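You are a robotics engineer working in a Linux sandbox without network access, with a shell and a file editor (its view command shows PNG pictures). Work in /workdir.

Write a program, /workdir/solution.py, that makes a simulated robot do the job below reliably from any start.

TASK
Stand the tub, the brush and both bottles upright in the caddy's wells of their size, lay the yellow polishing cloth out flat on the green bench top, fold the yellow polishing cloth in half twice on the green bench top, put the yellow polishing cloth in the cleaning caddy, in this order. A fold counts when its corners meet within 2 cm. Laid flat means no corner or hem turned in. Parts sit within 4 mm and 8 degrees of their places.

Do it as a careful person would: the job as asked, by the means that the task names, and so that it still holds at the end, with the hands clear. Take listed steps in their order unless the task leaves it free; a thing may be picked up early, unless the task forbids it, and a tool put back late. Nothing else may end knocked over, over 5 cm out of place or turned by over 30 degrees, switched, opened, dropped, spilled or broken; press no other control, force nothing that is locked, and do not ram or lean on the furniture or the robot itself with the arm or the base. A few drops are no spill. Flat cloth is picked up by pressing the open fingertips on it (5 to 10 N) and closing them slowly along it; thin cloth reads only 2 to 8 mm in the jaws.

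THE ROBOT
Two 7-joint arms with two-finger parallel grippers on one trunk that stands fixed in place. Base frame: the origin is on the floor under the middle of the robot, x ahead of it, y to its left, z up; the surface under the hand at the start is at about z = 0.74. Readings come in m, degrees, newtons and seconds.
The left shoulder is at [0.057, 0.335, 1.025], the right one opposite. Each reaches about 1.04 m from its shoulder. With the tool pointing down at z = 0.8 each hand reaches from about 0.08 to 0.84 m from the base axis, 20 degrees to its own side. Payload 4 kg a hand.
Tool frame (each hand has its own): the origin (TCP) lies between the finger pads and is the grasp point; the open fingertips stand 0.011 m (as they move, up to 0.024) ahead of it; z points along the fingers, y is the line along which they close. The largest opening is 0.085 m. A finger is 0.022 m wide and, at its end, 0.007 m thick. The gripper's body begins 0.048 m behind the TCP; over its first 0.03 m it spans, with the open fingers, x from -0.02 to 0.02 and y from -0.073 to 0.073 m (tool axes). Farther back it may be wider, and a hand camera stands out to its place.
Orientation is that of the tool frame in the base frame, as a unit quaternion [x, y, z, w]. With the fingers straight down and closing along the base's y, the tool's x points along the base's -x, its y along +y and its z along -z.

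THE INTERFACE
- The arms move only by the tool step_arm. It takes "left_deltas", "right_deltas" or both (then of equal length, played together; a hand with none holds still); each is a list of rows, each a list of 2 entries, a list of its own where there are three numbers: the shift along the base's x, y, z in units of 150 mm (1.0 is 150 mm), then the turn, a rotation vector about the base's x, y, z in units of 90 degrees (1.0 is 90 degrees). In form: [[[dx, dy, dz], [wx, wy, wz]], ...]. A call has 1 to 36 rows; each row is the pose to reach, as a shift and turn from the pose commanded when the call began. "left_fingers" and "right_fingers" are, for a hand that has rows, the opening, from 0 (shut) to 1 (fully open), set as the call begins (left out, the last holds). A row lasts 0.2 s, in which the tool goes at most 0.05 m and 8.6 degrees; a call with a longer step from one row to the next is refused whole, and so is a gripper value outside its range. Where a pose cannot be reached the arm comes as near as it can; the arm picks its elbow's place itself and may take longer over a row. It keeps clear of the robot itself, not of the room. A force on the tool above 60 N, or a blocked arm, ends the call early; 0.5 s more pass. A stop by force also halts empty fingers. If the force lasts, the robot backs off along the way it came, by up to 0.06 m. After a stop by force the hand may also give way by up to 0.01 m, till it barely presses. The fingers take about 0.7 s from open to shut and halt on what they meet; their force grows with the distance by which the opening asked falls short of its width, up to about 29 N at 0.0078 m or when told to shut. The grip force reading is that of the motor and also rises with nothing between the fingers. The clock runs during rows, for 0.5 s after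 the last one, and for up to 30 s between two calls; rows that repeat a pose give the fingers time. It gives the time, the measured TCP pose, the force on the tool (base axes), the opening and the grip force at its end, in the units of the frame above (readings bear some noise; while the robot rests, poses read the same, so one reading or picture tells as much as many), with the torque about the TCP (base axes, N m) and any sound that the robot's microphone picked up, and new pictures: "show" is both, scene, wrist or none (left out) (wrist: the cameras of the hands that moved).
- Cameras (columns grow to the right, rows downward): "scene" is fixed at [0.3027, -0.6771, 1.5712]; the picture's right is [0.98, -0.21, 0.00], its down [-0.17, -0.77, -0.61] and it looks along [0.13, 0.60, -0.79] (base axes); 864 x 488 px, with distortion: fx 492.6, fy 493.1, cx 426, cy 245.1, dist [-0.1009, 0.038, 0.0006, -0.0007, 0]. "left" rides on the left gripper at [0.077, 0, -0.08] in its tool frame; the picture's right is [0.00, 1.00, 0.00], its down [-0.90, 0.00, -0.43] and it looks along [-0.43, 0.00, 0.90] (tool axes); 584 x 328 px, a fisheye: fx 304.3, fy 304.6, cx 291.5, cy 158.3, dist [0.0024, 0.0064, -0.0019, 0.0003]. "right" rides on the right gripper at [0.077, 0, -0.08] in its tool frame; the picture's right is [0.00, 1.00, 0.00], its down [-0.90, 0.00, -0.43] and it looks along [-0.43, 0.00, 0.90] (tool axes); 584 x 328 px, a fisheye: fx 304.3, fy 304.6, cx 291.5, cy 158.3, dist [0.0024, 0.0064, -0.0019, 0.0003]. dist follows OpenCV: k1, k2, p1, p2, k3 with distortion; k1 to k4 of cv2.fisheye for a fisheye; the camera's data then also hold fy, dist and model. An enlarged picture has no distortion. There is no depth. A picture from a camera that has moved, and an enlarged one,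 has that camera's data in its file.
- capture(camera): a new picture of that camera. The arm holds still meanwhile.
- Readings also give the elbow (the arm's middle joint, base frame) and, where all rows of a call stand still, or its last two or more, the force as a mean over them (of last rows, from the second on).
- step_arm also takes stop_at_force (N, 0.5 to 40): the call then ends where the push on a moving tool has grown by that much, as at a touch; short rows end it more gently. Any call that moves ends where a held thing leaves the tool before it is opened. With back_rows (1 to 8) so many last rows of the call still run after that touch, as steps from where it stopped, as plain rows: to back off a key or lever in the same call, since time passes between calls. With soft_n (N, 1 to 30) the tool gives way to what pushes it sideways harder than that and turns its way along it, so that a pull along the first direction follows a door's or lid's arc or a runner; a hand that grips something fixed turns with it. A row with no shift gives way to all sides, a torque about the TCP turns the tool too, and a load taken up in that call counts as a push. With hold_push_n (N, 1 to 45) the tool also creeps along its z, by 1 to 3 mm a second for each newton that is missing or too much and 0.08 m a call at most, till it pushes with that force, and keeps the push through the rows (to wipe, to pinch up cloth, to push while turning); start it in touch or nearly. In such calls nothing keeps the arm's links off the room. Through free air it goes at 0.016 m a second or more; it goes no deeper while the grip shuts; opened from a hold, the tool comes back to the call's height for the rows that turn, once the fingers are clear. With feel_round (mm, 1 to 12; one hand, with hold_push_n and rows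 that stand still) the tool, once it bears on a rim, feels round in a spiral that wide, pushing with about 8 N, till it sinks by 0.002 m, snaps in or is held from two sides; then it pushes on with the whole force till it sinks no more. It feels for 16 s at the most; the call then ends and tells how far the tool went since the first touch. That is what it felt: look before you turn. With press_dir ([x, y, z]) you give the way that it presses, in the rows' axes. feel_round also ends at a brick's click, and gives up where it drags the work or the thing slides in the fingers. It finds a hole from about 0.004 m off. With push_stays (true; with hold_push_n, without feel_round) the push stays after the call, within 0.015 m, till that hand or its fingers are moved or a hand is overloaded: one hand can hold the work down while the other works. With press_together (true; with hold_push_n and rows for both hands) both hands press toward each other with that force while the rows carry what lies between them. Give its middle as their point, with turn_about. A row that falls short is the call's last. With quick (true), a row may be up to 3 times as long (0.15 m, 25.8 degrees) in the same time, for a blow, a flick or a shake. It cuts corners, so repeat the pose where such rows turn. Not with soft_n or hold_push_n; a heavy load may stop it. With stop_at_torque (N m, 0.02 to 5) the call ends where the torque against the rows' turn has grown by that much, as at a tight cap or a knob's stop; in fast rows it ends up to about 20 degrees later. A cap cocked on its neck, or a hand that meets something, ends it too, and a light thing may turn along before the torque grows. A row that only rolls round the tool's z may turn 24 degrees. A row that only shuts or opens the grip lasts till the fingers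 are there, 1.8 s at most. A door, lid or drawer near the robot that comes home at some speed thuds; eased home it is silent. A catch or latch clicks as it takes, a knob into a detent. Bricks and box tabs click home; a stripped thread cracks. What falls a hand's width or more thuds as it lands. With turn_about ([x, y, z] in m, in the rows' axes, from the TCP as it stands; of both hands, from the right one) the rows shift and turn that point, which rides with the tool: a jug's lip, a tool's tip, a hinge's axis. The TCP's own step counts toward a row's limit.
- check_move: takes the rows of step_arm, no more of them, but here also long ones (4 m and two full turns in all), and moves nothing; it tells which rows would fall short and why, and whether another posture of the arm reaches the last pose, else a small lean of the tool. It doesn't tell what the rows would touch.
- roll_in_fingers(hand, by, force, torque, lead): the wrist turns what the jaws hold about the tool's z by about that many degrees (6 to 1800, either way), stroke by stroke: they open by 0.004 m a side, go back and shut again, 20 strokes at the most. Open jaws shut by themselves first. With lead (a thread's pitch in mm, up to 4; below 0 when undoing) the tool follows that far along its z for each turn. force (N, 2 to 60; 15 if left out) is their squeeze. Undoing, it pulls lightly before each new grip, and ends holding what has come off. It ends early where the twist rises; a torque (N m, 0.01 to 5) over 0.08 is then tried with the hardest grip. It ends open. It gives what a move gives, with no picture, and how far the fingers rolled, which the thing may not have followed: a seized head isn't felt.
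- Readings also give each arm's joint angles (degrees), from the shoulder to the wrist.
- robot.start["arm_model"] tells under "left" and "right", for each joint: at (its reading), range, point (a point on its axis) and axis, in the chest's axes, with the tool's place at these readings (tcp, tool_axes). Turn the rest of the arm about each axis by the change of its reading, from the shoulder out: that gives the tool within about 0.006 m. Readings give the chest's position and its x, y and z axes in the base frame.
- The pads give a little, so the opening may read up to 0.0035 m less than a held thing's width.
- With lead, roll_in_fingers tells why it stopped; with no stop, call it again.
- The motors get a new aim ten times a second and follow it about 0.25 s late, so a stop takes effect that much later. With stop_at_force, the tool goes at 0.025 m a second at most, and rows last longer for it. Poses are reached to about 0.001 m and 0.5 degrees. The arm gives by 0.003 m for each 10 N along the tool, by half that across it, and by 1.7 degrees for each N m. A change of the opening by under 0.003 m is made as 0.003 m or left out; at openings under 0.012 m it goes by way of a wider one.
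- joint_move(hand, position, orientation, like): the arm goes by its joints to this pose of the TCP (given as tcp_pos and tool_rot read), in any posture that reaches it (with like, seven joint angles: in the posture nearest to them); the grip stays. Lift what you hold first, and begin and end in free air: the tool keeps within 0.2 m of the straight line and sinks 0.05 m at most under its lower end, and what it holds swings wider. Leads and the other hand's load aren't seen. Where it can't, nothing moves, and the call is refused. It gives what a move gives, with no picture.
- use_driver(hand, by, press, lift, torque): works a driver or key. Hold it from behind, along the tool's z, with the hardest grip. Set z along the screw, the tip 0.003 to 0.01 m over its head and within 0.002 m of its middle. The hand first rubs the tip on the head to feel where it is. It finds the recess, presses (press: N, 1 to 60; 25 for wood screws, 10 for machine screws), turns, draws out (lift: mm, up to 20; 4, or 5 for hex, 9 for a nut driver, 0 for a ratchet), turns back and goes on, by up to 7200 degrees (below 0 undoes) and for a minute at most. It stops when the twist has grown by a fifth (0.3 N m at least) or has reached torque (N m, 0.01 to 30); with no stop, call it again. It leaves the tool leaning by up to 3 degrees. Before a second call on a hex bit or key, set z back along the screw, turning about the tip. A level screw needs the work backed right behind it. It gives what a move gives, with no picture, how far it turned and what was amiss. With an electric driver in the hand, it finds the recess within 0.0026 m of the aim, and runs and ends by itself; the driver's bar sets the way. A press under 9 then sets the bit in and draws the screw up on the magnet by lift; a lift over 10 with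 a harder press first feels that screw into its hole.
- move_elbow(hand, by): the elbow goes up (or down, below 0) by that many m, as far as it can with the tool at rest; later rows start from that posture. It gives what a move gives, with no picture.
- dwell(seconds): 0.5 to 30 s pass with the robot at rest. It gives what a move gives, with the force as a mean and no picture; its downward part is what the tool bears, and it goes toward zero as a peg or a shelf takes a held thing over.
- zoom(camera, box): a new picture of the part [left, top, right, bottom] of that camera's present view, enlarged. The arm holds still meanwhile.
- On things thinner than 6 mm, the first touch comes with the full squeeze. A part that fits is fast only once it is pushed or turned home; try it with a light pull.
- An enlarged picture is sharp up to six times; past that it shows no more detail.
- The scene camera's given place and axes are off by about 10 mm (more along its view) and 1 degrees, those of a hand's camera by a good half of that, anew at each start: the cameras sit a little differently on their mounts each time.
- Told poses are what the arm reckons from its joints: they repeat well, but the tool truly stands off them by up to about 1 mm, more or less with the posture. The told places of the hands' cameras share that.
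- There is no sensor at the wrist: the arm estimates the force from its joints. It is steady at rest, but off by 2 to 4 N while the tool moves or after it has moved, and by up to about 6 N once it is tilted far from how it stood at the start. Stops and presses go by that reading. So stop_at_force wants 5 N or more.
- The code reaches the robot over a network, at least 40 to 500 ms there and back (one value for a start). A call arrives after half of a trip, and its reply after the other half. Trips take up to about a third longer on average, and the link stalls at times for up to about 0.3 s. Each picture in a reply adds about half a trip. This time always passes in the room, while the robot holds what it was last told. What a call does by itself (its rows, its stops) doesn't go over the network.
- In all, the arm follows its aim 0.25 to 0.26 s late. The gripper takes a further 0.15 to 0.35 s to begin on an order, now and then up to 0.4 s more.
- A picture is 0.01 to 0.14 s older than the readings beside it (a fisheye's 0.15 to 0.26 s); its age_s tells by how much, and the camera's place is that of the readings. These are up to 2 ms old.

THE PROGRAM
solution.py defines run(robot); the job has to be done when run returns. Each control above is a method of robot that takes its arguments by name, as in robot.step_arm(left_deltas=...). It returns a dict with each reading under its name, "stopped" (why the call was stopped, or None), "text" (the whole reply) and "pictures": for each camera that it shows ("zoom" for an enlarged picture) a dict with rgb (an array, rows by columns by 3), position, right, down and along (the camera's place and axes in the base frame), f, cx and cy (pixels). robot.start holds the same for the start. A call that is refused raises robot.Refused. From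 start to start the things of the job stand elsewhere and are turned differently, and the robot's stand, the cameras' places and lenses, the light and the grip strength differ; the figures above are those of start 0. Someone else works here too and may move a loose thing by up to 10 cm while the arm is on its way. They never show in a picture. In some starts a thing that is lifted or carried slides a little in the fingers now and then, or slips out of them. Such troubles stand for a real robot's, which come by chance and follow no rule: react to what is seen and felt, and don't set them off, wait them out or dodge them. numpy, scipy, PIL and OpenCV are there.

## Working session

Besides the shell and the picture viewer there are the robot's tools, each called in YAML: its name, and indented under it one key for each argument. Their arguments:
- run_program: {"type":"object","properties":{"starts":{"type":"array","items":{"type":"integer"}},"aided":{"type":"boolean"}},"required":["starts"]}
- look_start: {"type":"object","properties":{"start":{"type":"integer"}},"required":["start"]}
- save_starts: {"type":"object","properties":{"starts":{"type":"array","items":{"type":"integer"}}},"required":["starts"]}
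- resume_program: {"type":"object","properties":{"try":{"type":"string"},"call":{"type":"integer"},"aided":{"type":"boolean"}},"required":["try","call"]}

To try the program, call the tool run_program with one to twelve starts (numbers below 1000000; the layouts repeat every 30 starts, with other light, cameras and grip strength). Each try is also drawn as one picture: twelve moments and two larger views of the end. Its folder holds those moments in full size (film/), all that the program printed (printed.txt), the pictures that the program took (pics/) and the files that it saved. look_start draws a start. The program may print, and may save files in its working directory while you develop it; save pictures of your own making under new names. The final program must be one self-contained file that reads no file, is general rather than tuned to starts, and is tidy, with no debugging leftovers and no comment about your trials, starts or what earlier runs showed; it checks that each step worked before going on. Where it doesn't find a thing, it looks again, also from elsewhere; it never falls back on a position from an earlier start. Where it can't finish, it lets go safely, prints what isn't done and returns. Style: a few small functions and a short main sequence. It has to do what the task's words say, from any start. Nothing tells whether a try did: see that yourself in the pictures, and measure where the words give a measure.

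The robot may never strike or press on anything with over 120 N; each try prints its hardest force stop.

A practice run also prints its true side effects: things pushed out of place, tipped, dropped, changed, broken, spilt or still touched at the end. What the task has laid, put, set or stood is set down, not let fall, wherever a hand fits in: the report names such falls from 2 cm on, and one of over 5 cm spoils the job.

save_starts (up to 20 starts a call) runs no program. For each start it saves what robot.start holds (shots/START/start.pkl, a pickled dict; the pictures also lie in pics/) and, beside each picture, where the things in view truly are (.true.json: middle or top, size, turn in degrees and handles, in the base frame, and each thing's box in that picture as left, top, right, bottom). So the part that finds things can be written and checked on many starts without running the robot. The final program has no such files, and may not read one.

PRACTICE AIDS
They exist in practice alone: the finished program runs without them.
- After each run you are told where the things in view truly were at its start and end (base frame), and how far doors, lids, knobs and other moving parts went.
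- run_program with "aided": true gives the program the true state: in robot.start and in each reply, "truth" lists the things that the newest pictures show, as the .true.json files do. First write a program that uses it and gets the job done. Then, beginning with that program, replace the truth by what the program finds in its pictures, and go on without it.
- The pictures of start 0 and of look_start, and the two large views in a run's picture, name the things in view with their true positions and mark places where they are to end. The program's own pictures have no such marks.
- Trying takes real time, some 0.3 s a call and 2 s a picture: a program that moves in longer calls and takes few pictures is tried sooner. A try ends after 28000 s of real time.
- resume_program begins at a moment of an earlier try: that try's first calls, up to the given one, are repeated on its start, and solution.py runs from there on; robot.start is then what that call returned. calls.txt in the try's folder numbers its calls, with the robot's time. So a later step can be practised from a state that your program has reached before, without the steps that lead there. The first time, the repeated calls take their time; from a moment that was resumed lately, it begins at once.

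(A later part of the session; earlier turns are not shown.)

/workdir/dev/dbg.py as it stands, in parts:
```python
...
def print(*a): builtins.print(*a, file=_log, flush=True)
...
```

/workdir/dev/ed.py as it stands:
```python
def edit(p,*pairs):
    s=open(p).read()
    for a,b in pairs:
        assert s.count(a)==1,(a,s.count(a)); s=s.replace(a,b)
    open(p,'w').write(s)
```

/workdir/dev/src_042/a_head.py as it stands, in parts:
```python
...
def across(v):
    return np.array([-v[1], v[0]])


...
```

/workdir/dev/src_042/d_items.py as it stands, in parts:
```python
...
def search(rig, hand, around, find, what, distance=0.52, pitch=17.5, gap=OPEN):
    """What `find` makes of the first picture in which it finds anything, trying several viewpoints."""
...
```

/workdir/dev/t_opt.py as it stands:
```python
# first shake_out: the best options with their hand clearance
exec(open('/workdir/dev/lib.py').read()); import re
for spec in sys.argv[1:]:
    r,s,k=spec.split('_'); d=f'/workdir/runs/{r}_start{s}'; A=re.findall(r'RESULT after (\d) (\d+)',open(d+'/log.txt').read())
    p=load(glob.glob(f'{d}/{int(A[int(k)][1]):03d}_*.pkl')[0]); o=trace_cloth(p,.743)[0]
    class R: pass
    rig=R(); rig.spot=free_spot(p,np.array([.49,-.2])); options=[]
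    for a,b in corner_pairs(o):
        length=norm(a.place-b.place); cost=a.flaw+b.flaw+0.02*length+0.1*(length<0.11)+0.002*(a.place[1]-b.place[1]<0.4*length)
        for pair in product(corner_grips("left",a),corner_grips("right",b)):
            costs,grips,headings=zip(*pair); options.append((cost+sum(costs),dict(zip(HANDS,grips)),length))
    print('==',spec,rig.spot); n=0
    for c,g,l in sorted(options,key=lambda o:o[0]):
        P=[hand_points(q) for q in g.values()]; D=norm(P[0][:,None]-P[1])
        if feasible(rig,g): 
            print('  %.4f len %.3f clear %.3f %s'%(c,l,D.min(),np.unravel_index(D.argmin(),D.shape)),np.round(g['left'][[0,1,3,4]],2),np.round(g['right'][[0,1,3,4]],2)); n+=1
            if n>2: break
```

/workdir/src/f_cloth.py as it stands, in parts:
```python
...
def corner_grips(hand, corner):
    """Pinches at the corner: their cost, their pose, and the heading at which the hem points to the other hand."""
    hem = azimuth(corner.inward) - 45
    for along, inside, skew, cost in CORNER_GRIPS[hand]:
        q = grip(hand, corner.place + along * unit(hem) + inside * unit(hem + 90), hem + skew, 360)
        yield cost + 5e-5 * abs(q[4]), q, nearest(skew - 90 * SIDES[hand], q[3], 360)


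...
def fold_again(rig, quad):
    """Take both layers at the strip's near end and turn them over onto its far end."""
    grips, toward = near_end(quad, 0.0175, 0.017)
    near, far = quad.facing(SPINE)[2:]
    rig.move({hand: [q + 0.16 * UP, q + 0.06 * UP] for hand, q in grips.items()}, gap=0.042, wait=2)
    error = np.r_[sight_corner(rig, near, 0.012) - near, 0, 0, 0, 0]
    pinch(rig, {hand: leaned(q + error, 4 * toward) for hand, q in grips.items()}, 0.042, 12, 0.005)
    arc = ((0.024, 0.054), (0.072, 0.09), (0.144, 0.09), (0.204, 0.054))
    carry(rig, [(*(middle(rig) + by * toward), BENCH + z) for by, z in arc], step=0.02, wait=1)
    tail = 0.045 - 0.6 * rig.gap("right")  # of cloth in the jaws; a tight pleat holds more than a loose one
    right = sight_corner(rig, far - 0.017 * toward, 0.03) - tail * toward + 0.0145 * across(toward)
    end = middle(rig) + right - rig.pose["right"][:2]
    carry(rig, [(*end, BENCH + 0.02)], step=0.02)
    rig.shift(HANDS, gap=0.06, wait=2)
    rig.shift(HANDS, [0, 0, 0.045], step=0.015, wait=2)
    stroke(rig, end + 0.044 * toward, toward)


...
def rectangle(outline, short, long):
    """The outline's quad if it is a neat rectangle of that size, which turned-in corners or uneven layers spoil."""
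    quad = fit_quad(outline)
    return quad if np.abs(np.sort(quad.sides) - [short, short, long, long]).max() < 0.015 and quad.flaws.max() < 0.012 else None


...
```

```bash
cd /workdir && cat src/b_pic.py; cat dev/t_mock.py; ls runs | tail -15; ls runs/051_start8/film; head -c 1500 runs/051_start8/printed.txt
```

```text
# ---------------------------------------------------------------- pictures

class Picture:
    """A hand camera's picture, colour-balanced on the bench, with its mount's error taken out."""

    def __init__(self, raw, mount=np.zeros(6), gap=OPEN):
        self.raw = raw
        told = np.array([raw["right"], raw["down"], raw["along"]]).T
        self.position = raw["position"] + told @ mount[:3]
        self.axes = told @ Rotation.from_rotvec(mount[3:]).as_matrix()
        self.matrix = np.array([[raw["f"], 0, raw["cx"]], [0, raw["fy"], raw["cy"]], [0, 0, 1]])
        self.dist = np.array(raw["dist"], float)
        self.gap = gap

    @cached_property
    def rgb(self):
        rgb = cv2.GaussianBlur(self.raw["rgb"], (0, 0), 0.7)
        hsv = cv2.cvtColor(rgb, cv2.COLOR_RGB2HSV)
        bench = cv2.inRange(hsv, (33, 30, 90), (68, 90, 255)) > 0
        gain = COLOURS["bench"] / np.median(rgb[bench], axis=0) if bench.sum() > 2000 else 1
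        return (rgb * gain).astype(np.float32)

    @cached_property
    def labels(self):
        tints = np.diff(np.log(self.rgb + 8))[:, :, None] - np.diff(np.log(np.array(list(COLOURS.values())) + 8))
        return norm(tints).argmin(axis=2)

    def mask(self, colour):
        """1 where that is the nearest of the known colours."""
        return (self.labels == list(COLOURS).index(colour)) * self.clear

    @cached_property
    def clear(self):
        """1 where the fingers hide nothing."""
        rows, columns = np.indices(self.rgb.shape[:2])
        beyond_pad = np.abs(columns - self.raw["cx"]) - 1200 * self.gap
        finger = (rows > 198) & (beyond_pad > -14) & (beyond_pad < 38 + 1.2 * np.maximum(rows - 228, 0))
        return np.float32(~finger & ((rows < 272) | (beyond_pad < -14)))

    @cached_property
    def over_bench(self):
        """1 within the bench top's outline."""
        bench = cv2.findNonZero(cv2.erode(self.mask("bench"), np.ones((9, 9))))
        inside = np.zeros_like(self.clear)
        if bench is not None:
            cv2.fillConvexPoly(inside, cv2.convexHull(bench), 1)
        return cv2.dilate(inside, np.ones((31, 31)))

    def pixel(self, points):
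        q = (points - self.position) @ self.axes
        off = norm(q[..., :2]) + 1e-12
        angle = np.arctan2(off, q[..., 2])
        bent = angle * (1 + sum(k * angle ** (2 * n + 2) for n, k in enumerate(self.dist)))
        return q[..., :2] * (bent / off)[..., None] * np.diag(self.matrix)[:2] + self.matrix[:2, 2]

    def ray(self, pixels):
        pixels = np.asarray(pixels, float)
        flat = cv2.fisheye.undistortPoints(pixels.reshape(-1, 1, 2), self.matrix, self.dist)[:, 0]
        return (np.c_[flat, np.ones(len(flat))] @ self.axes.T).reshape(*pixels.shape[:-1], 3)

    def on_level(self, pixels, z):
        ray = self.ray(pixels)
        return self.position[:2] + ray[..., :2] * (z - self.position[2]) / ray[..., 2:]

    def sample(self, image, xy, z):
        """The image's values at a 2-D array of points on the level z."""
        uv = self.pixel(np.dstack([xy, np.full(xy.shape[:2], z)])).astype(np.float32)
        return cv2.remap(image, uv[..., 0], uv[..., 1], cv2.INTER_LINEAR)


def grid(centre, half, step):
    """Points of a square patch: rows run along x, columns along y."""
    ticks = np.arange(-round(half / step), round(half / step) + 1) * step
    return np.dstack(np.meshgrid(ticks, ticks, indexing="ij")) + centre


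def peak(scores):
    return np.unravel_index(np.argmax(scores), scores.shape)


class Caddy(NamedTuple):
    centre: np.ndarray
    turn: float                 # azimuth of the row of wells, which lies to the right

    def place(self, along, left):
        return self.centre + along * unit(self.turn) + left * unit(self.turn + 90)

    def local(self, xy):
        return (xy - self.centre) @ np.transpose([unit(self.turn), unit(self.turn + 90)])

    def well(self, item):
        return self.place(item.well, -0.11)


def find_caddy(picture, facing=0):
    """The dark rectangle of the caddy's size, turned about that way, or None."""
    points = grid(np.array([0.5, 0.1]), 0.5, 0.004)
    dark = picture.sample(picture.mask("grey") * (picture.rgb[..., 1] < 140), points, RIM)
    bench = picture.sample(picture.mask("bench"), points, RIM)
    best = (0.7, None)
    for turn in np.arange(-90, 90, 2.0):
        local = np.abs(grid(0, 0.21, 0.004) @ np.array([unit(turn), unit(turn + 90)]).T)
        outside = (local - CADDY / 2).max(axis=2)
        body, border = np.float32(outside < 0), np.float32((outside > 0) & (outside < 0.02))
        scores = cv2.filter2D(dark - bench, -1, body / body.sum())
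        scores += cv2.filter2D(bench - dark, -1, border / border.sum()) / 2
        if scores.max() > best[0]:
            best = (scores.max(), Caddy(points[peak(scores)], nearest(turn, facing)))
    return best[1]


def find_well(picture, radius, near, reach):
    """Centre of the dark disc of this radius within reach of a point, and how clear it is."""
    shade = np.log(picture.rgb.mean(axis=2) + 10)
    spokes = np.array([unit(a) for a in range(0, 360, 10)])

    def at(image, centres, radii):
        points = centres[:, None, None] + spokes[:, None] * radii[:, None]
        return picture.sample(image, points.reshape(len(centres), -1, 2), RIM).reshape(points.shape[:3])

    centres = grid(near, reach, 0.001).reshape(-1, 2)
    ring = radius + np.array([-0.0012, 0.0015])
    step = np.diff(at(shade, centres, ring))[..., 0] * (at(picture.clear, centres, ring).min(axis=2) > 0.99)
    scores = np.clip(step, -0.15, 0.15).mean(axis=1) / 0.15
    centre = centres[np.argmax(scores)]

    radii = radius + np.arange(-0.003, 0.003, 0.0002)
    slope = np.diff(at(np.exp(shade), centre[None], radii)[0])
    edge = np.clip(slope - slope.max(axis=1, keepdims=True) / 2, 0, None) + 1e-9
    rim = centre + spokes * (edge @ (radii[1:] - 0.0001) / edge.sum(axis=1))[:, None]
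    weight = np.clip(step[np.argmax(scores)] / 0.15, 0, 1)
    fit = least_squares(lambda p: weight * (norm(rim - p[:2]) - p[2]), [*centre, radius], loss="cauchy", f_scale=0.0004)
    return fit.x[:2], scores.max()


def find_empty_caddy(picture):
    """The caddy, turned so that its four empty wells are where they belong, or None."""
    found = find_caddy(picture)
    for caddy in (found, found._replace(turn=found.turn + 180)) if found else ():
        if all(find_well(picture, item.radius + PLAY, caddy.well(item), 0.018)[1] > 0.6 for item in ITEMS):
            return caddy


def fit_mount(sightings):
    """The camera mount's error that agrees best with (picture, item, pixel) sightings of wells, and the misfit."""
    def misfit(p):
        wells = dict(zip(ITEMS, p[6:].reshape(-1, 2)))
        errors = [Picture(raw, p[:6]).pixel(np.r_[wells[item], RIM]) - pixel for raw, item, pixel in sightings]
        return np.r_[np.ravel(errors) / 0.3, p[:3] / 0.005, p[3:6] / 0.01]

    guess = {item: Picture(raw).on_level(pixel, RIM) for raw, item, pixel in sightings}
    fit = least_squares(misfit, np.r_[np.zeros(6), np.ravel([guess[item] for item in ITEMS])], loss="soft_l1", x_scale=0.01)
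    return fit.x[:6], 0.3 * np.abs(fit.fun[:-6]).max()


def largest_blob(mask):
    count, labels, stats, _ = cv2.connectedComponentsWithStats(mask.astype(np.uint8))
    return labels == (1 + np.argmax(stats[1:, cv2.CC_STAT_AREA]) if count > 1 else -1)


def silhouette(picture, item, foot, axis=(0, 0, 1), sunk=0):
    """Mask of the item's coloured part, were its foot there, its axis that way and so much of it hidden."""
    turn = Rotation.align_vectors([axis], [(0, 0, 1)])[0]
    rims = [(*(item.radius * unit(a)), z) for a in range(0, 360, 20) for z in (sunk, item.body)]
    hull = cv2.convexHull(np.int32(picture.pixel(foot + turn.apply(rims)) * 16))
    return cv2.fillConvexPoly(np.zeros(picture.clear.shape, np.uint8), hull, 1, shift=4) > 0


def item_mask(picture, item):
    mask = picture.mask(item.name) * picture.over_bench
    cloth = largest_blob(picture.mask("cloth"))
    if cloth.sum() > 300:
        mask *= cv2.morphologyEx(np.uint8(cloth), cv2.MORPH_CLOSE, np.ones((15, 15))) == 0
    return largest_blob(cv2.morphologyEx(mask, cv2.MORPH_OPEN, np.ones((3, 3))))


def spot_item(picture, item):
    """Rough place of the item, or None."""
    rows, columns = np.nonzero(item_mask(picture, item))
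    if len(rows) > 25:
        xy = picture.on_level([columns.mean(), rows.mean()], FLOOR + item.body / 2)
        expected = (2 * item.radius * picture.raw["f"] / norm(picture.position - np.r_[xy, FLOOR])) ** 2
        return xy if len(rows) > 0.25 * expected else None


def sight_item(picture, item, near, low=FLOOR + 0.008):
    """The vertical plane through the camera and a standing item's axis, as (normal, offset)."""
    normal = across(direction(near - picture.position[:2]))
    offsets = np.arange(-0.04, 0.04, 0.0001)
    line = (near + offsets[:, None] * normal)[None]
    profile = np.mean([picture.sample(picture.rgb, line, z)[0] for z in low + np.arange(0, 0.025, 0.002)], axis=0)
    chroma = np.log(profile + 20)
    chroma -= 0.7 * chroma.mean(axis=1, keepdims=True)
    edge = norm(np.gradient(cv2.GaussianBlur(chroma, (1, 0), 0, sigmaY=5), axis=0))
    half = round(item.radius / 0.0001)
    pairs = np.sqrt(edge[:-2 * half] * edge[2 * half:]) * (np.abs(offsets[half:-half]) < 0.008)
    middle = np.argmax(pairs) + half
    flanks = [at - 10 + np.argmax(edge[at - 10:at + 11]) for at in (middle - half, middle + half)]
    return normal, normal @ near + offsets[flanks].mean()


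def overlap(picture, item, foot, axis=(0, 0, 1)):
    seen, model = item_mask(picture, item), silhouette(picture, item, foot, axis)
    return (seen & model).sum() / max((seen | model).sum(), 1)


def stands_in_well(picture, item, caddy):
    expected = silhouette(picture, item, np.r_[caddy.well(item), FLOOR], sunk=RIM - FLOOR)
    print("RESULT   in well", item.name, "%.2f" % (picture.mask(item.name)[expected].sum() / expected.sum()))  # DEV
    return picture.mask(item.name)[expected].sum() > 0.1 * expected.sum()


def measure_slide(picture, item, foot):
    """How far below that place the foot of the held item is, from the end that shows beyond the fingertips."""
    votes = 2 * picture.mask(item.name)[:195] - 1
    return max(np.arange(-0.004, 0.045, 0.001), key=lambda slide: votes[silhouette(picture, item, foot - [0, 0, slide])[:195]].sum())


import sys; sys.argv=['x']; __name__='m'
exec(open('/workdir/dev/lib.py').read()); exec(open('/workdir/dev/mock.py').read().split("    def capture")[0]); import re
class M2(Mock):
    n=0
    def cloth(s): return ''
    def step_arm(s,**k):
        r=Mock.step_arm(s,**k); r['left_finger_gap']=r['right_finger_gap']=.003; return r
for st in (4,11,23):
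    d=f'/workdir/runs/041_start{st}'; T=open(d+'/log.txt').read(); pic=lambda n: load(glob.glob(f'{d}/{int(n):03d}_*.pkl')[0])
    P=[pic(n) for n in re.findall(r'RESULT (?:heap|spread|fold1|fold2|stow) (\d+)',T)]; robot=M2(f'x_start{st}'); rig=Rig(robot)
    rig.spot=np.array(re.search(r'RESULT   grips \[(.*?)\]',T)[1].split(),float); cad=find_caddy(P[-1]); it=iter(P)
    def look(s,hand,q=None,wait=1,**k):
        if q is not None: s.move({hand:q},wait=wait,**k)
        return pic(re.search(r"pic (\d+) right \['far_corner|pic (\d+) right \['flip",T)[2])
    Rig.look=look
    def locate_caddy(rig): rig.caddy=cad
    def survey(rig,closest,z):
        rig.rise(); rig.park('left'); rig.swing('right',viewpoint('right',rig.spot,.58)); print('t',round(robot.t)); return trace_cloth(next(it),z)[0]
    stow_cloth(rig); survey=None
    rig.rise(); fetch(rig,trace_cloth(P[-1],.75)[0]); fetch(rig,trace_cloth(P[0],.75)[0]); let_go(rig)
050_start5
050_start6
050_start8
051_start10
051_start11
051_start14
051_start15
051_start17
051_start23
051_start24
051_start3
051_start4
051_start5
051_start6
051_start8
00_0s.png
01_22s.png
02_50s.png
03_68s.png
04_91s.png
05_115s.png
06_151s.png
07_182s.png
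08_218s.png
09_257s.png
10_318s.png
11_365s.png
```

```bash
cd /workdir && python3 - <<'E'
import re,glob
rows=[]
for d in sorted(glob.glob('runs/04[2-9]_start*')+glob.glob('runs/05*_start*')):
    L=[l for l in open(d+'/log.txt') if l.startswith('RESULT after')]
    for a,b in zip(L,L[1:]):
        if b.split()[2]=='3' and 'TRUE' in a:
            e=eval(re.search(r'edges (\[.*?\])',a)[1]); dg=eval(re.search(r'diag (\[.*?\])',a)[1])
            rows.append((min(min(e)-310,min(dg)-438),d[5:],a[7:].strip()))
print(len(rows))
for r in sorted(rows)[:22]: print(*r)
E
```

```text
92
-21 050_start23 after 2 3 [317 315 300 298] [7 8 9 7] TRUE open 0.96 top 0.756 edges [289, 309, 307, 311] diag [432, 427] z [1, 0, 0, 0]
-15 042_start134 after 2 45 [315 311 304 297] [5 9 4 3] TRUE open 0.97 top 0.755 edges [295, 305, 306, 312] diag [430, 431] z [0, 0, 3, 0]
-14 044_start4 after 2 4 [314 307 308 310] [4 9 8 6] TRUE open 0.97 top 0.754 edges [304, 308, 302, 304] diag [436, 424] z [2, 0, 12, 0]
-14 048_start16 after 2 4 [314 315 304 299] [5 8 7 6] TRUE open 0.97 top 0.756 edges [296, 311, 307, 312] diag [439, 427] z [3, 0, 0, 0]
-13 048_start17 after 2 3 [314 309 305 306] [ 4 10  4  6] TRUE open 0.97 top 0.753 edges [303, 305, 302, 312] diag [438, 425] z [10, 0, 0, 0]
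-13 050_start6 after 2 3 [315 309 306 305] [5 9 6 7] TRUE open 0.96 top 0.755 edges [301, 307, 302, 306] diag [435, 425] z [2, 0, 7, 0]
-12 044_start16 after 2 4 [312 311 301 309] [5 8 6 5] TRUE open 0.98 top 0.752 edges [307, 305, 302, 310] diag [439, 426] z [2, 0, 6, 0]
-12 050_start4 after 2 4 [315 310 306 308] [5 9 5 6] TRUE open 0.97 top 0.755 edges [303, 307, 304, 306] diag [436, 426] z [5, 0, 11, 0]
-11 043_start4 after 2 4 [316 314 307 306] [2 9 7 6] TRUE open 0.97 top 0.752 edges [299, 313, 308, 311] diag [439, 430] z [2, 0, 10, 0]
-11 044_start17 after 2 3 [309 306 310 306] [4 8 5 6] TRUE open 0.98 top 0.755 edges [307, 309, 301, 308] diag [439, 427] z [0, 2, 0, 0]
-10 044_start23 after 2 5 [313 311 311 308] [3 9 3 6] TRUE open 0.98 top 0.754 edges [303, 307, 303, 313] diag [438, 428] z [9, 1, 6, 1]
-10 049_start12 after 2 4 [313 307 307 310] [4 6 7 3] TRUE open 0.98 top 0.753 edges [308, 309, 300, 312] diag [438, 430] z [1, 0, 12, 0]
-10 050_start5 after 2 3 [315 311 303 307] [6 6 6 3] TRUE open 0.97 top 0.754 edges [305, 303, 304, 310] diag [435, 428] z [3, 0, 1, 0]
-10 051_start11 after 2 3 [311 312 312 308] [ 3 10  3  6] TRUE open 0.98 top 0.756 edges [306, 309, 300, 309] diag [437, 428] z [1, 1, 15, 0]
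-9 044_start8 after 2 4 [314 310 305 304] [7 8 3 5] TRUE open 0.98 top 0.751 edges [307, 312, 303, 311] diag [442, 429] z [2, 1, 0, 0]
-9 047_start3 after 2 3 [314 312 307 305] [4 7 7 3] TRUE open 0.97 top 0.752 edges [301, 311, 308, 312] diag [440, 430] z [4, 0, 0, 0]
-9 048_start10 after 2 4 [312 310 310 311] [7 6 5 5] TRUE open 1.0 top 0.752 edges [306, 312, 307, 304] diag [439, 429] z [0, 0, 0, 11]
-9 048_start8 after 2 4 [310 308 310 308] [5 7 5 5] TRUE open 0.99 top 0.75 edges [312, 311, 306, 308] diag [444, 429] z [0, 0, 0, 0]
-9 049_start22 after 2 4 [314 311 306 306] [5 6 7 3] TRUE open 0.98 top 0.754 edges [301, 313, 311, 310] diag [439, 434] z [2, 0, 0, 0]
-8 051_start4 after 2 8 [315 310 309 312] [3 9 5 6] TRUE open 0.99 top 0.752 edges [308, 310, 305, 311] diag [442, 430] z [0, 0, 8, 0]
-7 042_start145 after 2 32 [315 306 303 307] [4 6 5 3] TRUE open 0.97 top 0.752 edges [305, 303, 305, 312] diag [434, 431] z [0, 0, 3, 0]
-7 043_start11 after 2 3 [311 307 311 309] [2 4 5 4] TRUE open 0.98 top 0.752 edges [308, 308, 306, 311] diag [440, 431] z [0, 0, 9, 0]
```

```bash
cd /workdir && python3 - <<'E'
import re,glob,numpy as np
for st in '34':
  rows=[]
  for d in sorted(glob.glob('runs/04[2-9]_start*')+glob.glob('runs/05*_start*')):
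    L=[l for l in open(d+'/log.txt') if l.startswith('RESULT after')]
    for k,a in enumerate(L):
        if a.split()[2]==st and 'TRUE' in a:
            S,F=[np.array(x.split(),int) for x in re.findall(r'\[([\d ]+)\]',a)[:2]]
            e=eval(re.search(r'edges (\[.*?\])',a)[1]); dg=eval(re.search(r'diag (\[.*?\])',a)[1])
            err=max(e[0],e[2]) if st=='3' else max(e+dg)
            nom=[155,155,310,310] if st=='3' else [155]*4
            D=np.sort(S)-nom
            rows.append((err,d[5:],D.min(),D.max(),F.max(),L[k+1].split()[2] if k+1<len(L) else '-'))
  print(st,len(rows),'dev min/max/flaw percentiles',[np.percentile([r[i] for r in rows],[0,5,50,95,100]) for i in (2,3,4)])
  for r in sorted(rows)[::-1][:(8 if st=='3' else 26)]: print('  ',*r)
  print('  good ones with extreme measures'); 
  for r in rows:
    if r[0]<20 and (r[2]<-6 or r[3]>11 or r[4]>8): print('  ',*r)
E
```

```text
3 92 dev min/max/flaw percentiles [array([-5., -2., -1.,  0.,  1.]), array([ 5.,  6.,  9., 11., 12.]), array([ 4.,  5.,  6.,  9., 10.])]
   19 050_start24 0 10 7 4
   17 048_start10 -2 11 9 4
   13 050_start10 -1 9 7 4
   12 049_start20 -2 9 9 4
   10 051_start10 -1 8 7 4
   10 047_start4 -1 9 7 4
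   10 047_start10 -1 10 6 4
   9 051_start3 0 10 7 4
  good ones with extreme measures
   7 042_start145 -1 7 10 4
   8 043_start14 -1 12 7 4
   7 044_start16 -2 10 9 4
   17 048_start10 -2 11 9 4
   12 049_start20 -2 9 9 4
   8 049_start21 -2 11 9 4
   7 050_start14 0 12 8 4
   8 051_start14 1 11 9 4
4 91 dev min/max/flaw percentiles [array([-12.,  -2.,   0.,   2.,   3.]), array([ 1.,  2.,  4., 10., 12.]), array([ 2. ,  2. ,  4. ,  9.5, 16. ])]
   144 050_start11 -1 2 3 5
   105 049_start6 0 4 4 5
   83 047_start11 -12 12 9 5
   27 050_start24 1 11 16 1
   27 043_start14 3 11 5 5
   26 047_start10 0 7 5 5
   25 048_start14 0 7 7 5
   25 044_start24 0 6 9 5
   25 044_start10 -5 4 4 5
   24 049_start15 -1 8 3 5
   24 047_start24 1 6 7 5
   24 044_start8 -1 2 4 5
   23 042_start136 2 10 2 5
   20 043_start4 2 7 5 5
   20 043_start24 1 3 4 5
   20 043_start11 -2 4 10 5
   19 051_start10 0 5 4 5
   19 043_start9 0 3 4 5
   19 043_start8 -1 4 4 5
   18 050_start17 -2 4 5 5
   18 048_start4 2 5 10 5
   18 048_start24 2 6 6 5
   18 047_start4 2 7 4 5
   18 043_start10 0 3 3 5
   18 042_start145 0 7 5 5
   18 042_start121 2 6 4 5
  good ones with extreme measures
   17 043_start23 2 10 10 5
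   18 048_start4 2 5 10 5
   16 051_start3 2 10 10 5
```

```bash
cd /workdir && python3 - <<'E'
exec(open('dev/ed.py').read())
edit('src/f_cloth.py',("5e-5 * abs(q[4])","1e-4 * abs(q[4])"),("tail = 0.045 - 0.6","tail = 0.0415 - 0.6"),("0.0145 * across(toward)","0.016 * across(toward)"),
("""    return quad if np.abs(np.sort(quad.sides) - [short, short, long, long]).max() < 0.015 and quad.flaws.max() < 0.012 else None""",
"""    errors = np.sort(quad.sides) - [short, short, long, long] - 0.003  # blur widens the outline
    return quad if np.abs(errors).max() < 0.0125 and quad.flaws.max() < 0.012 else None"""))
E
python3 dev/t_mock.py 2>&1 | tail -3; dev/build.sh
```

```text
RESULT   in caddy [-36 -87] [109  89]
RESULT   pinched [0.003]
RESULT   pinched [0.003]
```

run_program:
  starts: [150,151,152,153,154,155,156,157,158,159,160,161]

```text
start 150: the program ran to its end; ended at 454 s after 194 calls; force stops 0; side effects: none; picture: runs/052_start150/film.png
truly, at the start (base frame, m): cleaning caddy middle [0.538, 0.09, 0.754], turned -91.0 degrees; green swab tub middle [0.362, 0.18, 0.78], turned -91.0 degrees; blue screen spray middle [0.361, 0.05, 0.792], turned -91.0 degrees; red keyboard brush middle [0.361, 0.112, 0.78], turned -91.0 degrees; orange dropper bottle middle [0.36, -0.008, 0.779], turned -91.0 degrees; yellow polishing cloth middle [0.495, -0.337, 0.759], its own corners [[0.562, -0.36, 0.741], [0.572, -0.266, 0.741], [0.405, -0.354, 0.741], [0.491, -0.463, 0.741]], 25% lying open; green bench top top [0.63, -0.355, 0.74], turned -90.0 degrees; cleaning caddy top [0.538, 0.124, 0.744], turned -91.0 degrees; bottle tray middle [0.361, 0.092, 0.744], turned -91.0 degrees
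truly, at the end (base frame, m): cleaning caddy middle [0.538, 0.09, 0.754], turned -91.0 degrees; green swab tub middle [0.613, -0.021, 0.78], turned -97.0 degrees; blue screen spray middle [0.549, -0.02, 0.792], turned -93.0 degrees; red keyboard brush middle [0.494, -0.019, 0.78], turned -91.0 degrees; orange dropper bottle middle [0.449, -0.019, 0.779], turned -91.0 degrees; yellow polishing cloth middle [0.571, 0.138, 0.75], its own corners [[0.641, 0.061, 0.761], [0.641, 0.065, 0.765], [0.64, 0.067, 0.767], [0.641, 0.065, 0.756]], 25% lying open; green bench top top [0.63, -0.355, 0.74], turned -90.0 degrees; cleaning caddy top [0.539, 0.124, 0.744], turned -91.0 degrees; bottle tray middle [0.361, 0.092, 0.744], turned -91.0 degrees

start 151: the program ran to its end; ended at 492 s after 194 calls; force stops 0; side effects: none; picture: runs/052_start151/film.png
truly, at the start (base frame, m): cleaning caddy middle [0.447, 0.107, 0.754], turned -92.0 degrees; green swab tub middle [0.26, 0.197, 0.78], turned -94.0 degrees; blue screen spray middle [0.251, 0.067, 0.792], turned -94.0 degrees; red keyboard brush middle [0.255, 0.129, 0.78], turned -94.0 degrees; orange dropper bottle middle [0.248, 0.009, 0.779], turned -94.0 degrees; yellow polishing cloth middle [0.395, -0.287, 0.759], its own corners [[0.462, -0.31, 0.741], [0.472, -0.216, 0.741], [0.305, -0.304, 0.741], [0.391, -0.413, 0.741]], 25% lying open; green bench top top [0.53, -0.305, 0.74], turned -90.0 degrees; cleaning caddy top [0.448, 0.141, 0.744], turned -92.0 degrees; bottle tray middle [0.254, 0.109, 0.744], turned -94.0 degrees
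truly, at the end (base frame, m): cleaning caddy middle [0.447, 0.107, 0.754], turned -92.0 degrees; green swab tub middle [0.519, -0.006, 0.78], turned -94.0 degrees; blue screen spray middle [0.456, -0.004, 0.792], turned -94.0 degrees; red keyboard brush middle [0.402, -0.001, 0.78], turned -93.0 degrees; orange dropper bottle middle [0.356, 0.0, 0.779], turned -94.0 degrees; yellow polishing cloth middle [0.485, 0.154, 0.75], its own corners [[0.548, 0.08, 0.766], [0.547, 0.088, 0.774], [0.545, 0.081, 0.764], [0.55, 0.085, 0.763]], 24% lying open; green bench top top [0.53, -0.305, 0.74], turned -90.0 degrees; cleaning caddy top [0.448, 0.141, 0.744], turned -92.0 degrees; bottle tray middle [0.254, 0.109, 0.744], turned -94.0 degrees

start 152: the program ran to its end; ended at 494 s after 194 calls; force stops 0; side effects: none; picture: runs/052_start152/film.png
truly, at the start (base frame, m): cleaning caddy middle [0.489, 0.108, 0.754], turned -89.0 degrees; green swab tub middle [0.318, 0.208, 0.78], turned -90.0 degrees; blue screen spray middle [0.318, 0.078, 0.792], turned -90.0 degrees; red keyboard brush middle [0.318, 0.14, 0.78], turned -90.0 degrees; orange dropper bottle middle [0.318, 0.02, 0.779], turned -90.0 degrees; yellow polishing cloth middle [0.445, -0.287, 0.759], its own corners [[0.512, -0.31, 0.741], [0.522, -0.216, 0.741], [0.355, -0.304, 0.741], [0.441, -0.413, 0.741]], 25% lying open; green bench top top [0.58, -0.305, 0.74], turned -90.0 degrees; cleaning caddy top [0.488, 0.142, 0.744], turned -89.0 degrees; bottle tray middle [0.318, 0.12, 0.744], turned -90.0 degrees
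truly, at the end (base frame, m): cleaning caddy middle [0.489, 0.108, 0.754], turned -89.0 degrees; green swab tub middle [0.566, 0.0, 0.78], turned -90.0 degrees; blue screen spray middle [0.502, -0.002, 0.792], turned -90.0 degrees; red keyboard brush middle [0.449, -0.002, 0.78], turned -90.0 degrees; orange dropper bottle middle [0.403, -0.002, 0.779], turned -90.0 degrees; yellow polishing cloth middle [0.523, 0.149, 0.751], its own corners [[0.592, 0.067, 0.757], [0.589, 0.07, 0.766], [0.578, 0.068, 0.759], [0.591, 0.072, 0.754]], 24% lying open; green bench top top [0.58, -0.305, 0.74], turned -90.0 degrees; cleaning caddy top [0.488, 0.142, 0.744], turned -89.0 degrees; bottle tray middle [0.318, 0.12, 0.744], turned -90.0 degrees

start 153: the program ran to its end; ended at 491 s after 191 calls; force stops 0; side effects: none; picture: runs/052_start153/film.png
truly, at the start (base frame, m): cleaning caddy middle [0.553, 0.17, 0.754], turned -91.0 degrees; green swab tub middle [0.357, 0.254, 0.78], turned -90.0 degrees; blue screen spray middle [0.357, 0.124, 0.792], turned -90.0 degrees; red keyboard brush middle [0.357, 0.186, 0.78], turned -90.0 degrees; orange dropper bottle middle [0.358, 0.066, 0.779], turned -90.0 degrees; yellow polishing cloth middle [0.495, -0.237, 0.759], its own corners [[0.562, -0.26, 0.741], [0.572, -0.166, 0.741], [0.405, -0.254, 0.741], [0.491, -0.363, 0.741]], 25% lying open; green bench top top [0.63, -0.255, 0.74], turned -90.0 degrees; cleaning caddy top [0.554, 0.204, 0.744], turned -91.0 degrees; bottle tray middle [0.357, 0.166, 0.744], turned -90.0 degrees
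truly, at the end (base frame, m): cleaning caddy middle [0.553, 0.17, 0.754], turned -91.0 degrees; green swab tub middle [0.628, 0.058, 0.78], turned -90.0 degrees; blue screen spray middle [0.564, 0.059, 0.792], turned -89.0 degrees; red keyboard brush middle [0.509, 0.06, 0.78], turned -90.0 degrees; orange dropper bottle middle [0.464, 0.061, 0.779], turned -90.0 degrees; yellow polishing cloth middle [0.593, 0.212, 0.751], its own corners [[0.656, 0.135, 0.765], [0.652, 0.14, 0.77], [0.651, 0.137, 0.77], [0.656, 0.145, 0.769]], 23% lying open; green bench top top [0.63, -0.255, 0.74], turned -90.0 degrees; cleaning caddy top [0.554, 0.204, 0.744], turned -91.0 degrees; bottle tray middle [0.357, 0.166, 0.744], turned -90.0 degrees

start 154: the program ran to its end; ended at 546 s after 204 calls; force stops 0; side effects: none; picture: runs/052_start154/film.png
truly, at the start (base frame, m): cleaning caddy middle [0.44, 0.063, 0.754], turned -92.0 degrees; green swab tub middle [0.258, 0.167, 0.78], turned -92.0 degrees; blue screen spray middle [0.252, 0.037, 0.792], turned -92.0 degrees; red keyboard brush middle [0.255, 0.099, 0.78], turned -92.0 degrees; orange dropper bottle middle [0.25, -0.021, 0.779], turned -92.0 degrees; yellow polishing cloth middle [0.395, -0.337, 0.759], its own corners [[0.462, -0.36, 0.741], [0.472, -0.266, 0.741], [0.305, -0.354, 0.741], [0.391, -0.463, 0.741]], 25% lying open; green bench top top [0.53, -0.355, 0.74], turned -90.0 degrees; cleaning caddy top [0.441, 0.097, 0.744], turned -92.0 degrees; bottle tray middle [0.254, 0.079, 0.744], turned -92.0 degrees
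truly, at the end (base frame, m): cleaning caddy middle [0.44, 0.063, 0.754], turned -92.0 degrees; green swab tub middle [0.513, -0.048, 0.78], turned -93.0 degrees; blue screen spray middle [0.45, -0.046, 0.792], turned -93.0 degrees; red keyboard brush middle [0.396, -0.046, 0.78], turned -93.0 degrees; orange dropper bottle middle [0.349, -0.045, 0.779], turned -93.0 degrees; yellow polishing cloth middle [0.479, 0.112, 0.751], its own corners [[0.541, 0.044, 0.771], [0.537, 0.053, 0.784], [0.537, 0.041, 0.773], [0.543, 0.045, 0.77]], 23% lying open; green bench top top [0.53, -0.355, 0.74], turned -90.0 degrees; cleaning caddy top [0.441, 0.097, 0.744], turned -92.0 degrees; bottle tray middle [0.254, 0.079, 0.744], turned -92.0 degrees

start 155: the program ran to its end; ended at 477 s after 191 calls; force stops 0; side effects: none; picture: runs/052_start155/film.png
truly, at the start (base frame, m): cleaning caddy middle [0.555, 0.17, 0.754], turned -90.0 degrees; green swab tub middle [0.361, 0.256, 0.78], turned -90.0 degrees; blue screen spray middle [0.361, 0.126, 0.792], turned -90.0 degrees; red keyboard brush middle [0.361, 0.188, 0.78], turned -90.0 degrees; orange dropper bottle middle [0.36, 0.068, 0.779], turned -90.0 degrees; yellow polishing cloth middle [0.495, -0.237, 0.759], its own corners [[0.562, -0.26, 0.741], [0.572, -0.166, 0.741], [0.405, -0.254, 0.741], [0.491, -0.363, 0.741]], 25% lying open; green bench top top [0.63, -0.255, 0.74], turned -90.0 degrees; cleaning caddy top [0.555, 0.204, 0.744], turned -90.0 degrees; bottle tray middle [0.361, 0.168, 0.744], turned -90.0 degrees
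truly, at the end (base frame, m): cleaning caddy middle [0.555, 0.17, 0.754], turned -90.0 degrees; green swab tub middle [0.63, 0.06, 0.78], turned -91.0 degrees; blue screen spray middle [0.567, 0.06, 0.792], turned -90.0 degrees; red keyboard brush middle [0.514, 0.061, 0.78], turned -90.0 degrees; orange dropper bottle middle [0.467, 0.06, 0.779], turned -91.0 degrees; yellow polishing cloth middle [0.591, 0.217, 0.751], its own corners [[0.657, 0.148, 0.772], [0.656, 0.151, 0.778], [0.653, 0.142, 0.769], [0.658, 0.153, 0.768]], 24% lying open; green bench top top [0.63, -0.255, 0.74], turned -90.0 degrees; cleaning caddy top [0.555, 0.204, 0.744], turned -90.0 degrees; bottle tray middle [0.361, 0.168, 0.744], turned -90.0 degrees

start 156: the program ran to its end; ended at 481 s after 191 calls; force stops 0; side effects: none; picture: runs/052_start156/film.png
truly, at the start (base frame, m): cleaning caddy middle [0.549, 0.181, 0.754], turned -90.0 degrees; green swab tub middle [0.351, 0.28, 0.78], turned -88.0 degrees; blue screen spray middle [0.355, 0.15, 0.792], turned -88.0 degrees; red keyboard brush middle [0.353, 0.212, 0.78], turned -88.0 degrees; orange dropper bottle middle [0.357, 0.092, 0.779], turned -88.0 degrees; yellow polishing cloth middle [0.495, -0.237, 0.759], its own corners [[0.562, -0.26, 0.741], [0.572, -0.166, 0.741], [0.405, -0.254, 0.741], [0.491, -0.363, 0.741]], 25% lying open; green bench top top [0.63, -0.255, 0.74], turned -90.0 degrees; cleaning caddy top [0.549, 0.215, 0.744], turned -90.0 degrees; bottle tray middle [0.353, 0.192, 0.744], turned -88.0 degrees
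truly, at the end (base frame, m): cleaning caddy middle [0.549, 0.18, 0.754], turned -90.0 degrees; green swab tub middle [0.626, 0.07, 0.78], turned -88.0 degrees; blue screen spray middle [0.561, 0.071, 0.792], turned -88.0 degrees; red keyboard brush middle [0.507, 0.071, 0.78], turned -88.0 degrees; orange dropper bottle middle [0.461, 0.07, 0.779], turned -88.0 degrees; yellow polishing cloth middle [0.592, 0.224, 0.752], its own corners [[0.649, 0.158, 0.785], [0.648, 0.153, 0.777], [0.647, 0.148, 0.765], [0.651, 0.161, 0.783]], 23% lying open; green bench top top [0.63, -0.255, 0.74], turned -90.0 degrees; cleaning caddy top [0.549, 0.214, 0.744], turned -90.0 degrees; bottle tray middle [0.354, 0.192, 0.744], turned -88.0 degrees

start 157: the program ran to its end; ended at 453 s after 194 calls; force stops 0; side effects: none; picture: runs/052_start157/film.png
truly, at the start (base frame, m): cleaning caddy middle [0.44, 0.168, 0.754], turned -88.0 degrees; green swab tub middle [0.268, 0.258, 0.78], turned -90.0 degrees; blue screen spray middle [0.268, 0.128, 0.792], turned -90.0 degrees; red keyboard brush middle [0.268, 0.19, 0.78], turned -90.0 degrees; orange dropper bottle middle [0.268, 0.07, 0.779], turned -90.0 degrees; yellow polishing cloth middle [0.395, -0.237, 0.759], its own corners [[0.462, -0.26, 0.741], [0.472, -0.166, 0.741], [0.305, -0.254, 0.741], [0.391, -0.363, 0.741]], 25% lying open; green bench top top [0.53, -0.255, 0.74], turned -90.0 degrees; cleaning caddy top [0.439, 0.202, 0.744], turned -88.0 degrees; bottle tray middle [0.268, 0.17, 0.744], turned -90.0 degrees
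truly, at the end (base frame, m): cleaning caddy middle [0.44, 0.168, 0.754], turned -88.0 degrees; green swab tub middle [0.52, 0.061, 0.78], turned -90.0 degrees; blue screen spray middle [0.457, 0.059, 0.792], turned -90.0 degrees; red keyboard brush middle [0.402, 0.057, 0.78], turned -91.0 degrees; orange dropper bottle middle [0.356, 0.055, 0.779], turned -90.0 degrees; yellow polishing cloth middle [0.479, 0.214, 0.753], its own corners [[0.545, 0.135, 0.762], [0.54, 0.14, 0.774], [0.454, 0.17, 0.759], [0.542, 0.16, 0.777]], 22% lying open; green bench top top [0.53, -0.255, 0.74], turned -90.0 degrees; cleaning caddy top [0.439, 0.202, 0.744], turned -88.0 degrees; bottle tray middle [0.268, 0.17, 0.744], turned -90.0 degrees

start 158: the program ran to its end; ended at 507 s after 194 calls; force stops 0; side effects: none; picture: runs/052_start158/film.png
truly, at the start (base frame, m): cleaning caddy middle [0.6, 0.162, 0.754], turned -90.0 degrees; green swab tub middle [0.403, 0.246, 0.78], turned -90.0 degrees; blue screen spray middle [0.404, 0.116, 0.792], turned -90.0 degrees; red keyboard brush middle [0.404, 0.178, 0.78], turned -90.0 degrees; orange dropper bottle middle [0.405, 0.058, 0.779], turned -90.0 degrees; yellow polishing cloth middle [0.545, -0.237, 0.759], its own corners [[0.612, -0.26, 0.741], [0.622, -0.166, 0.741], [0.455, -0.254, 0.741], [0.541, -0.363, 0.741]], 25% lying open; green bench top top [0.68, -0.255, 0.74], turned -90.0 degrees; cleaning caddy top [0.6, 0.196, 0.744], turned -90.0 degrees; bottle tray middle [0.404, 0.158, 0.744], turned -90.0 degrees
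truly, at the end (base frame, m): cleaning caddy middle [0.6, 0.162, 0.754], turned -90.0 degrees; green swab tub middle [0.677, 0.051, 0.78], turned -90.0 degrees; blue screen spray middle [0.614, 0.052, 0.792], turned -90.0 degrees; red keyboard brush middle [0.559, 0.053, 0.78], turned -90.0 degrees; orange dropper bottle middle [0.512, 0.052, 0.779], turned -90.0 degrees; yellow polishing cloth middle [0.636, 0.204, 0.752], its own corners [[0.7, 0.117, 0.751], [0.7, 0.124, 0.76], [0.686, 0.12, 0.755], [0.703, 0.134, 0.756]], 23% lying open; green bench top top [0.68, -0.255, 0.74], turned -90.0 degrees; cleaning caddy top [0.6, 0.196, 0.744], turned -90.0 degrees; bottle tray middle [0.404, 0.158, 0.744], turned -90.0 degrees

start 159: the program ran to its end; ended at 461 s after 191 calls; force stops 0; side effects: none; picture: runs/052_start159/film.png
truly, at the start (base frame, m): cleaning caddy middle [0.502, 0.157, 0.754], turned -88.0 degrees; green swab tub middle [0.311, 0.287, 0.78], turned -88.0 degrees; blue screen spray middle [0.315, 0.157, 0.792], turned -88.0 degrees; red keyboard brush middle [0.313, 0.219, 0.78], turned -88.0 degrees; orange dropper bottle middle [0.317, 0.099, 0.779], turned -88.0 degrees; yellow polishing cloth middle [0.445, -0.237, 0.759], its own corners [[0.512, -0.26, 0.741], [0.522, -0.166, 0.741], [0.355, -0.254, 0.741], [0.441, -0.363, 0.741]], 25% lying open; green bench top top [0.58, -0.255, 0.74], turned -90.0 degrees; cleaning caddy top [0.501, 0.191, 0.744], turned -88.0 degrees; bottle tray middle [0.314, 0.199, 0.744], turned -88.0 degrees
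truly, at the end (base frame, m): cleaning caddy middle [0.502, 0.157, 0.754], turned -88.0 degrees; green swab tub middle [0.581, 0.05, 0.78], turned -89.0 degrees; blue screen spray middle [0.518, 0.047, 0.792], turned -88.0 degrees; red keyboard brush middle [0.464, 0.046, 0.78], turned -89.0 degrees; orange dropper bottle middle [0.417, 0.045, 0.779], turned -97.0 degrees; yellow polishing cloth middle [0.538, 0.193, 0.751], its own corners [[0.604, 0.11, 0.752], [0.605, 0.112, 0.754], [0.599, 0.112, 0.766], [0.603, 0.117, 0.748]], 23% lying open; green bench top top [0.58, -0.255, 0.74], turned -90.0 degrees; cleaning caddy top [0.501, 0.191, 0.744], turned -88.0 degrees; bottle tray middle [0.314, 0.199, 0.744], turned -88.0 degrees

start 160: the program ran to its end; ended at 513 s after 194 calls; force stops 0; side effects: none; picture: runs/052_start160/film.png
truly, at the start (base frame, m): cleaning caddy middle [0.437, 0.266, 0.754], turned -90.0 degrees; green swab tub middle [0.263, 0.325, 0.78], turned -89.0 degrees; blue screen spray middle [0.265, 0.195, 0.792], turned -89.0 degrees; red keyboard brush middle [0.264, 0.257, 0.78], turned -89.0 degrees; orange dropper bottle middle [0.266, 0.137, 0.779], turned -89.0 degrees; yellow polishing cloth middle [0.395, -0.187, 0.759], its own corners [[0.462, -0.21, 0.741], [0.472, -0.116, 0.741], [0.305, -0.204, 0.741], [0.391, -0.313, 0.741]], 25% lying open; green bench top top [0.53, -0.205, 0.74], turned -90.0 degrees; cleaning caddy top [0.437, 0.3, 0.744], turned -90.0 degrees; bottle tray middle [0.264, 0.237, 0.744], turned -89.0 degrees
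truly, at the end (base frame, m): cleaning caddy middle [0.437, 0.266, 0.754], turned -90.0 degrees; green swab tub middle [0.513, 0.155, 0.78], turned -89.0 degrees; blue screen spray middle [0.449, 0.155, 0.792], turned -89.0 degrees; red keyboard brush middle [0.395, 0.156, 0.78], turned -89.0 degrees; orange dropper bottle middle [0.348, 0.156, 0.779], turned -89.0 degrees; yellow polishing cloth middle [0.479, 0.306, 0.752], its own corners [[0.539, 0.229, 0.77], [0.535, 0.234, 0.775], [0.535, 0.225, 0.764], [0.54, 0.233, 0.768]], 24% lying open; green bench top top [0.53, -0.205, 0.74], turned -90.0 degrees; cleaning caddy top [0.437, 0.3, 0.744], turned -90.0 degrees; bottle tray middle [0.264, 0.237, 0.744], turned -89.0 degrees

start 161: the program ran to its end; ended at 560 s after 205 calls; force stops 0; side effects: none; picture: runs/052_start161/film.png
truly, at the start (base frame, m): cleaning caddy middle [0.555, 0.22, 0.754], turned -90.0 degrees; green swab tub middle [0.363, 0.331, 0.78], turned -90.0 degrees; blue screen spray middle [0.362, 0.201, 0.792], turned -90.0 degrees; red keyboard brush middle [0.363, 0.263, 0.78], turned -90.0 degrees; orange dropper bottle middle [0.362, 0.143, 0.779], turned -90.0 degrees; yellow polishing cloth middle [0.495, -0.187, 0.759], its own corners [[0.562, -0.21, 0.741], [0.572, -0.116, 0.741], [0.405, -0.204, 0.741], [0.491, -0.313, 0.741]], 25% lying open; green bench top top [0.63, -0.205, 0.74], turned -90.0 degrees; cleaning caddy top [0.555, 0.254, 0.744], turned -90.0 degrees; bottle tray middle [0.362, 0.243, 0.744], turned -90.0 degrees
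truly, at the end (base frame, m): cleaning caddy middle [0.555, 0.22, 0.754], turned -90.0 degrees; green swab tub middle [0.63, 0.11, 0.78], turned -91.0 degrees; blue screen spray middle [0.567, 0.11, 0.792], turned -91.0 degrees; red keyboard brush middle [0.513, 0.111, 0.78], turned -91.0 degrees; orange dropper bottle middle [0.467, 0.11, 0.779], turned -91.0 degrees; yellow polishing cloth middle [0.594, 0.266, 0.752], its own corners [[0.658, 0.187, 0.767], [0.658, 0.192, 0.777], [0.651, 0.19, 0.763], [0.658, 0.194, 0.762]], 24% lying open; green bench top top [0.63, -0.205, 0.74], turned -90.0 degrees; cleaning caddy top [0.555, 0.254, 0.744], turned -90.0 degrees; bottle tray middle [0.362, 0.243, 0.744], turned -90.0 degrees
```

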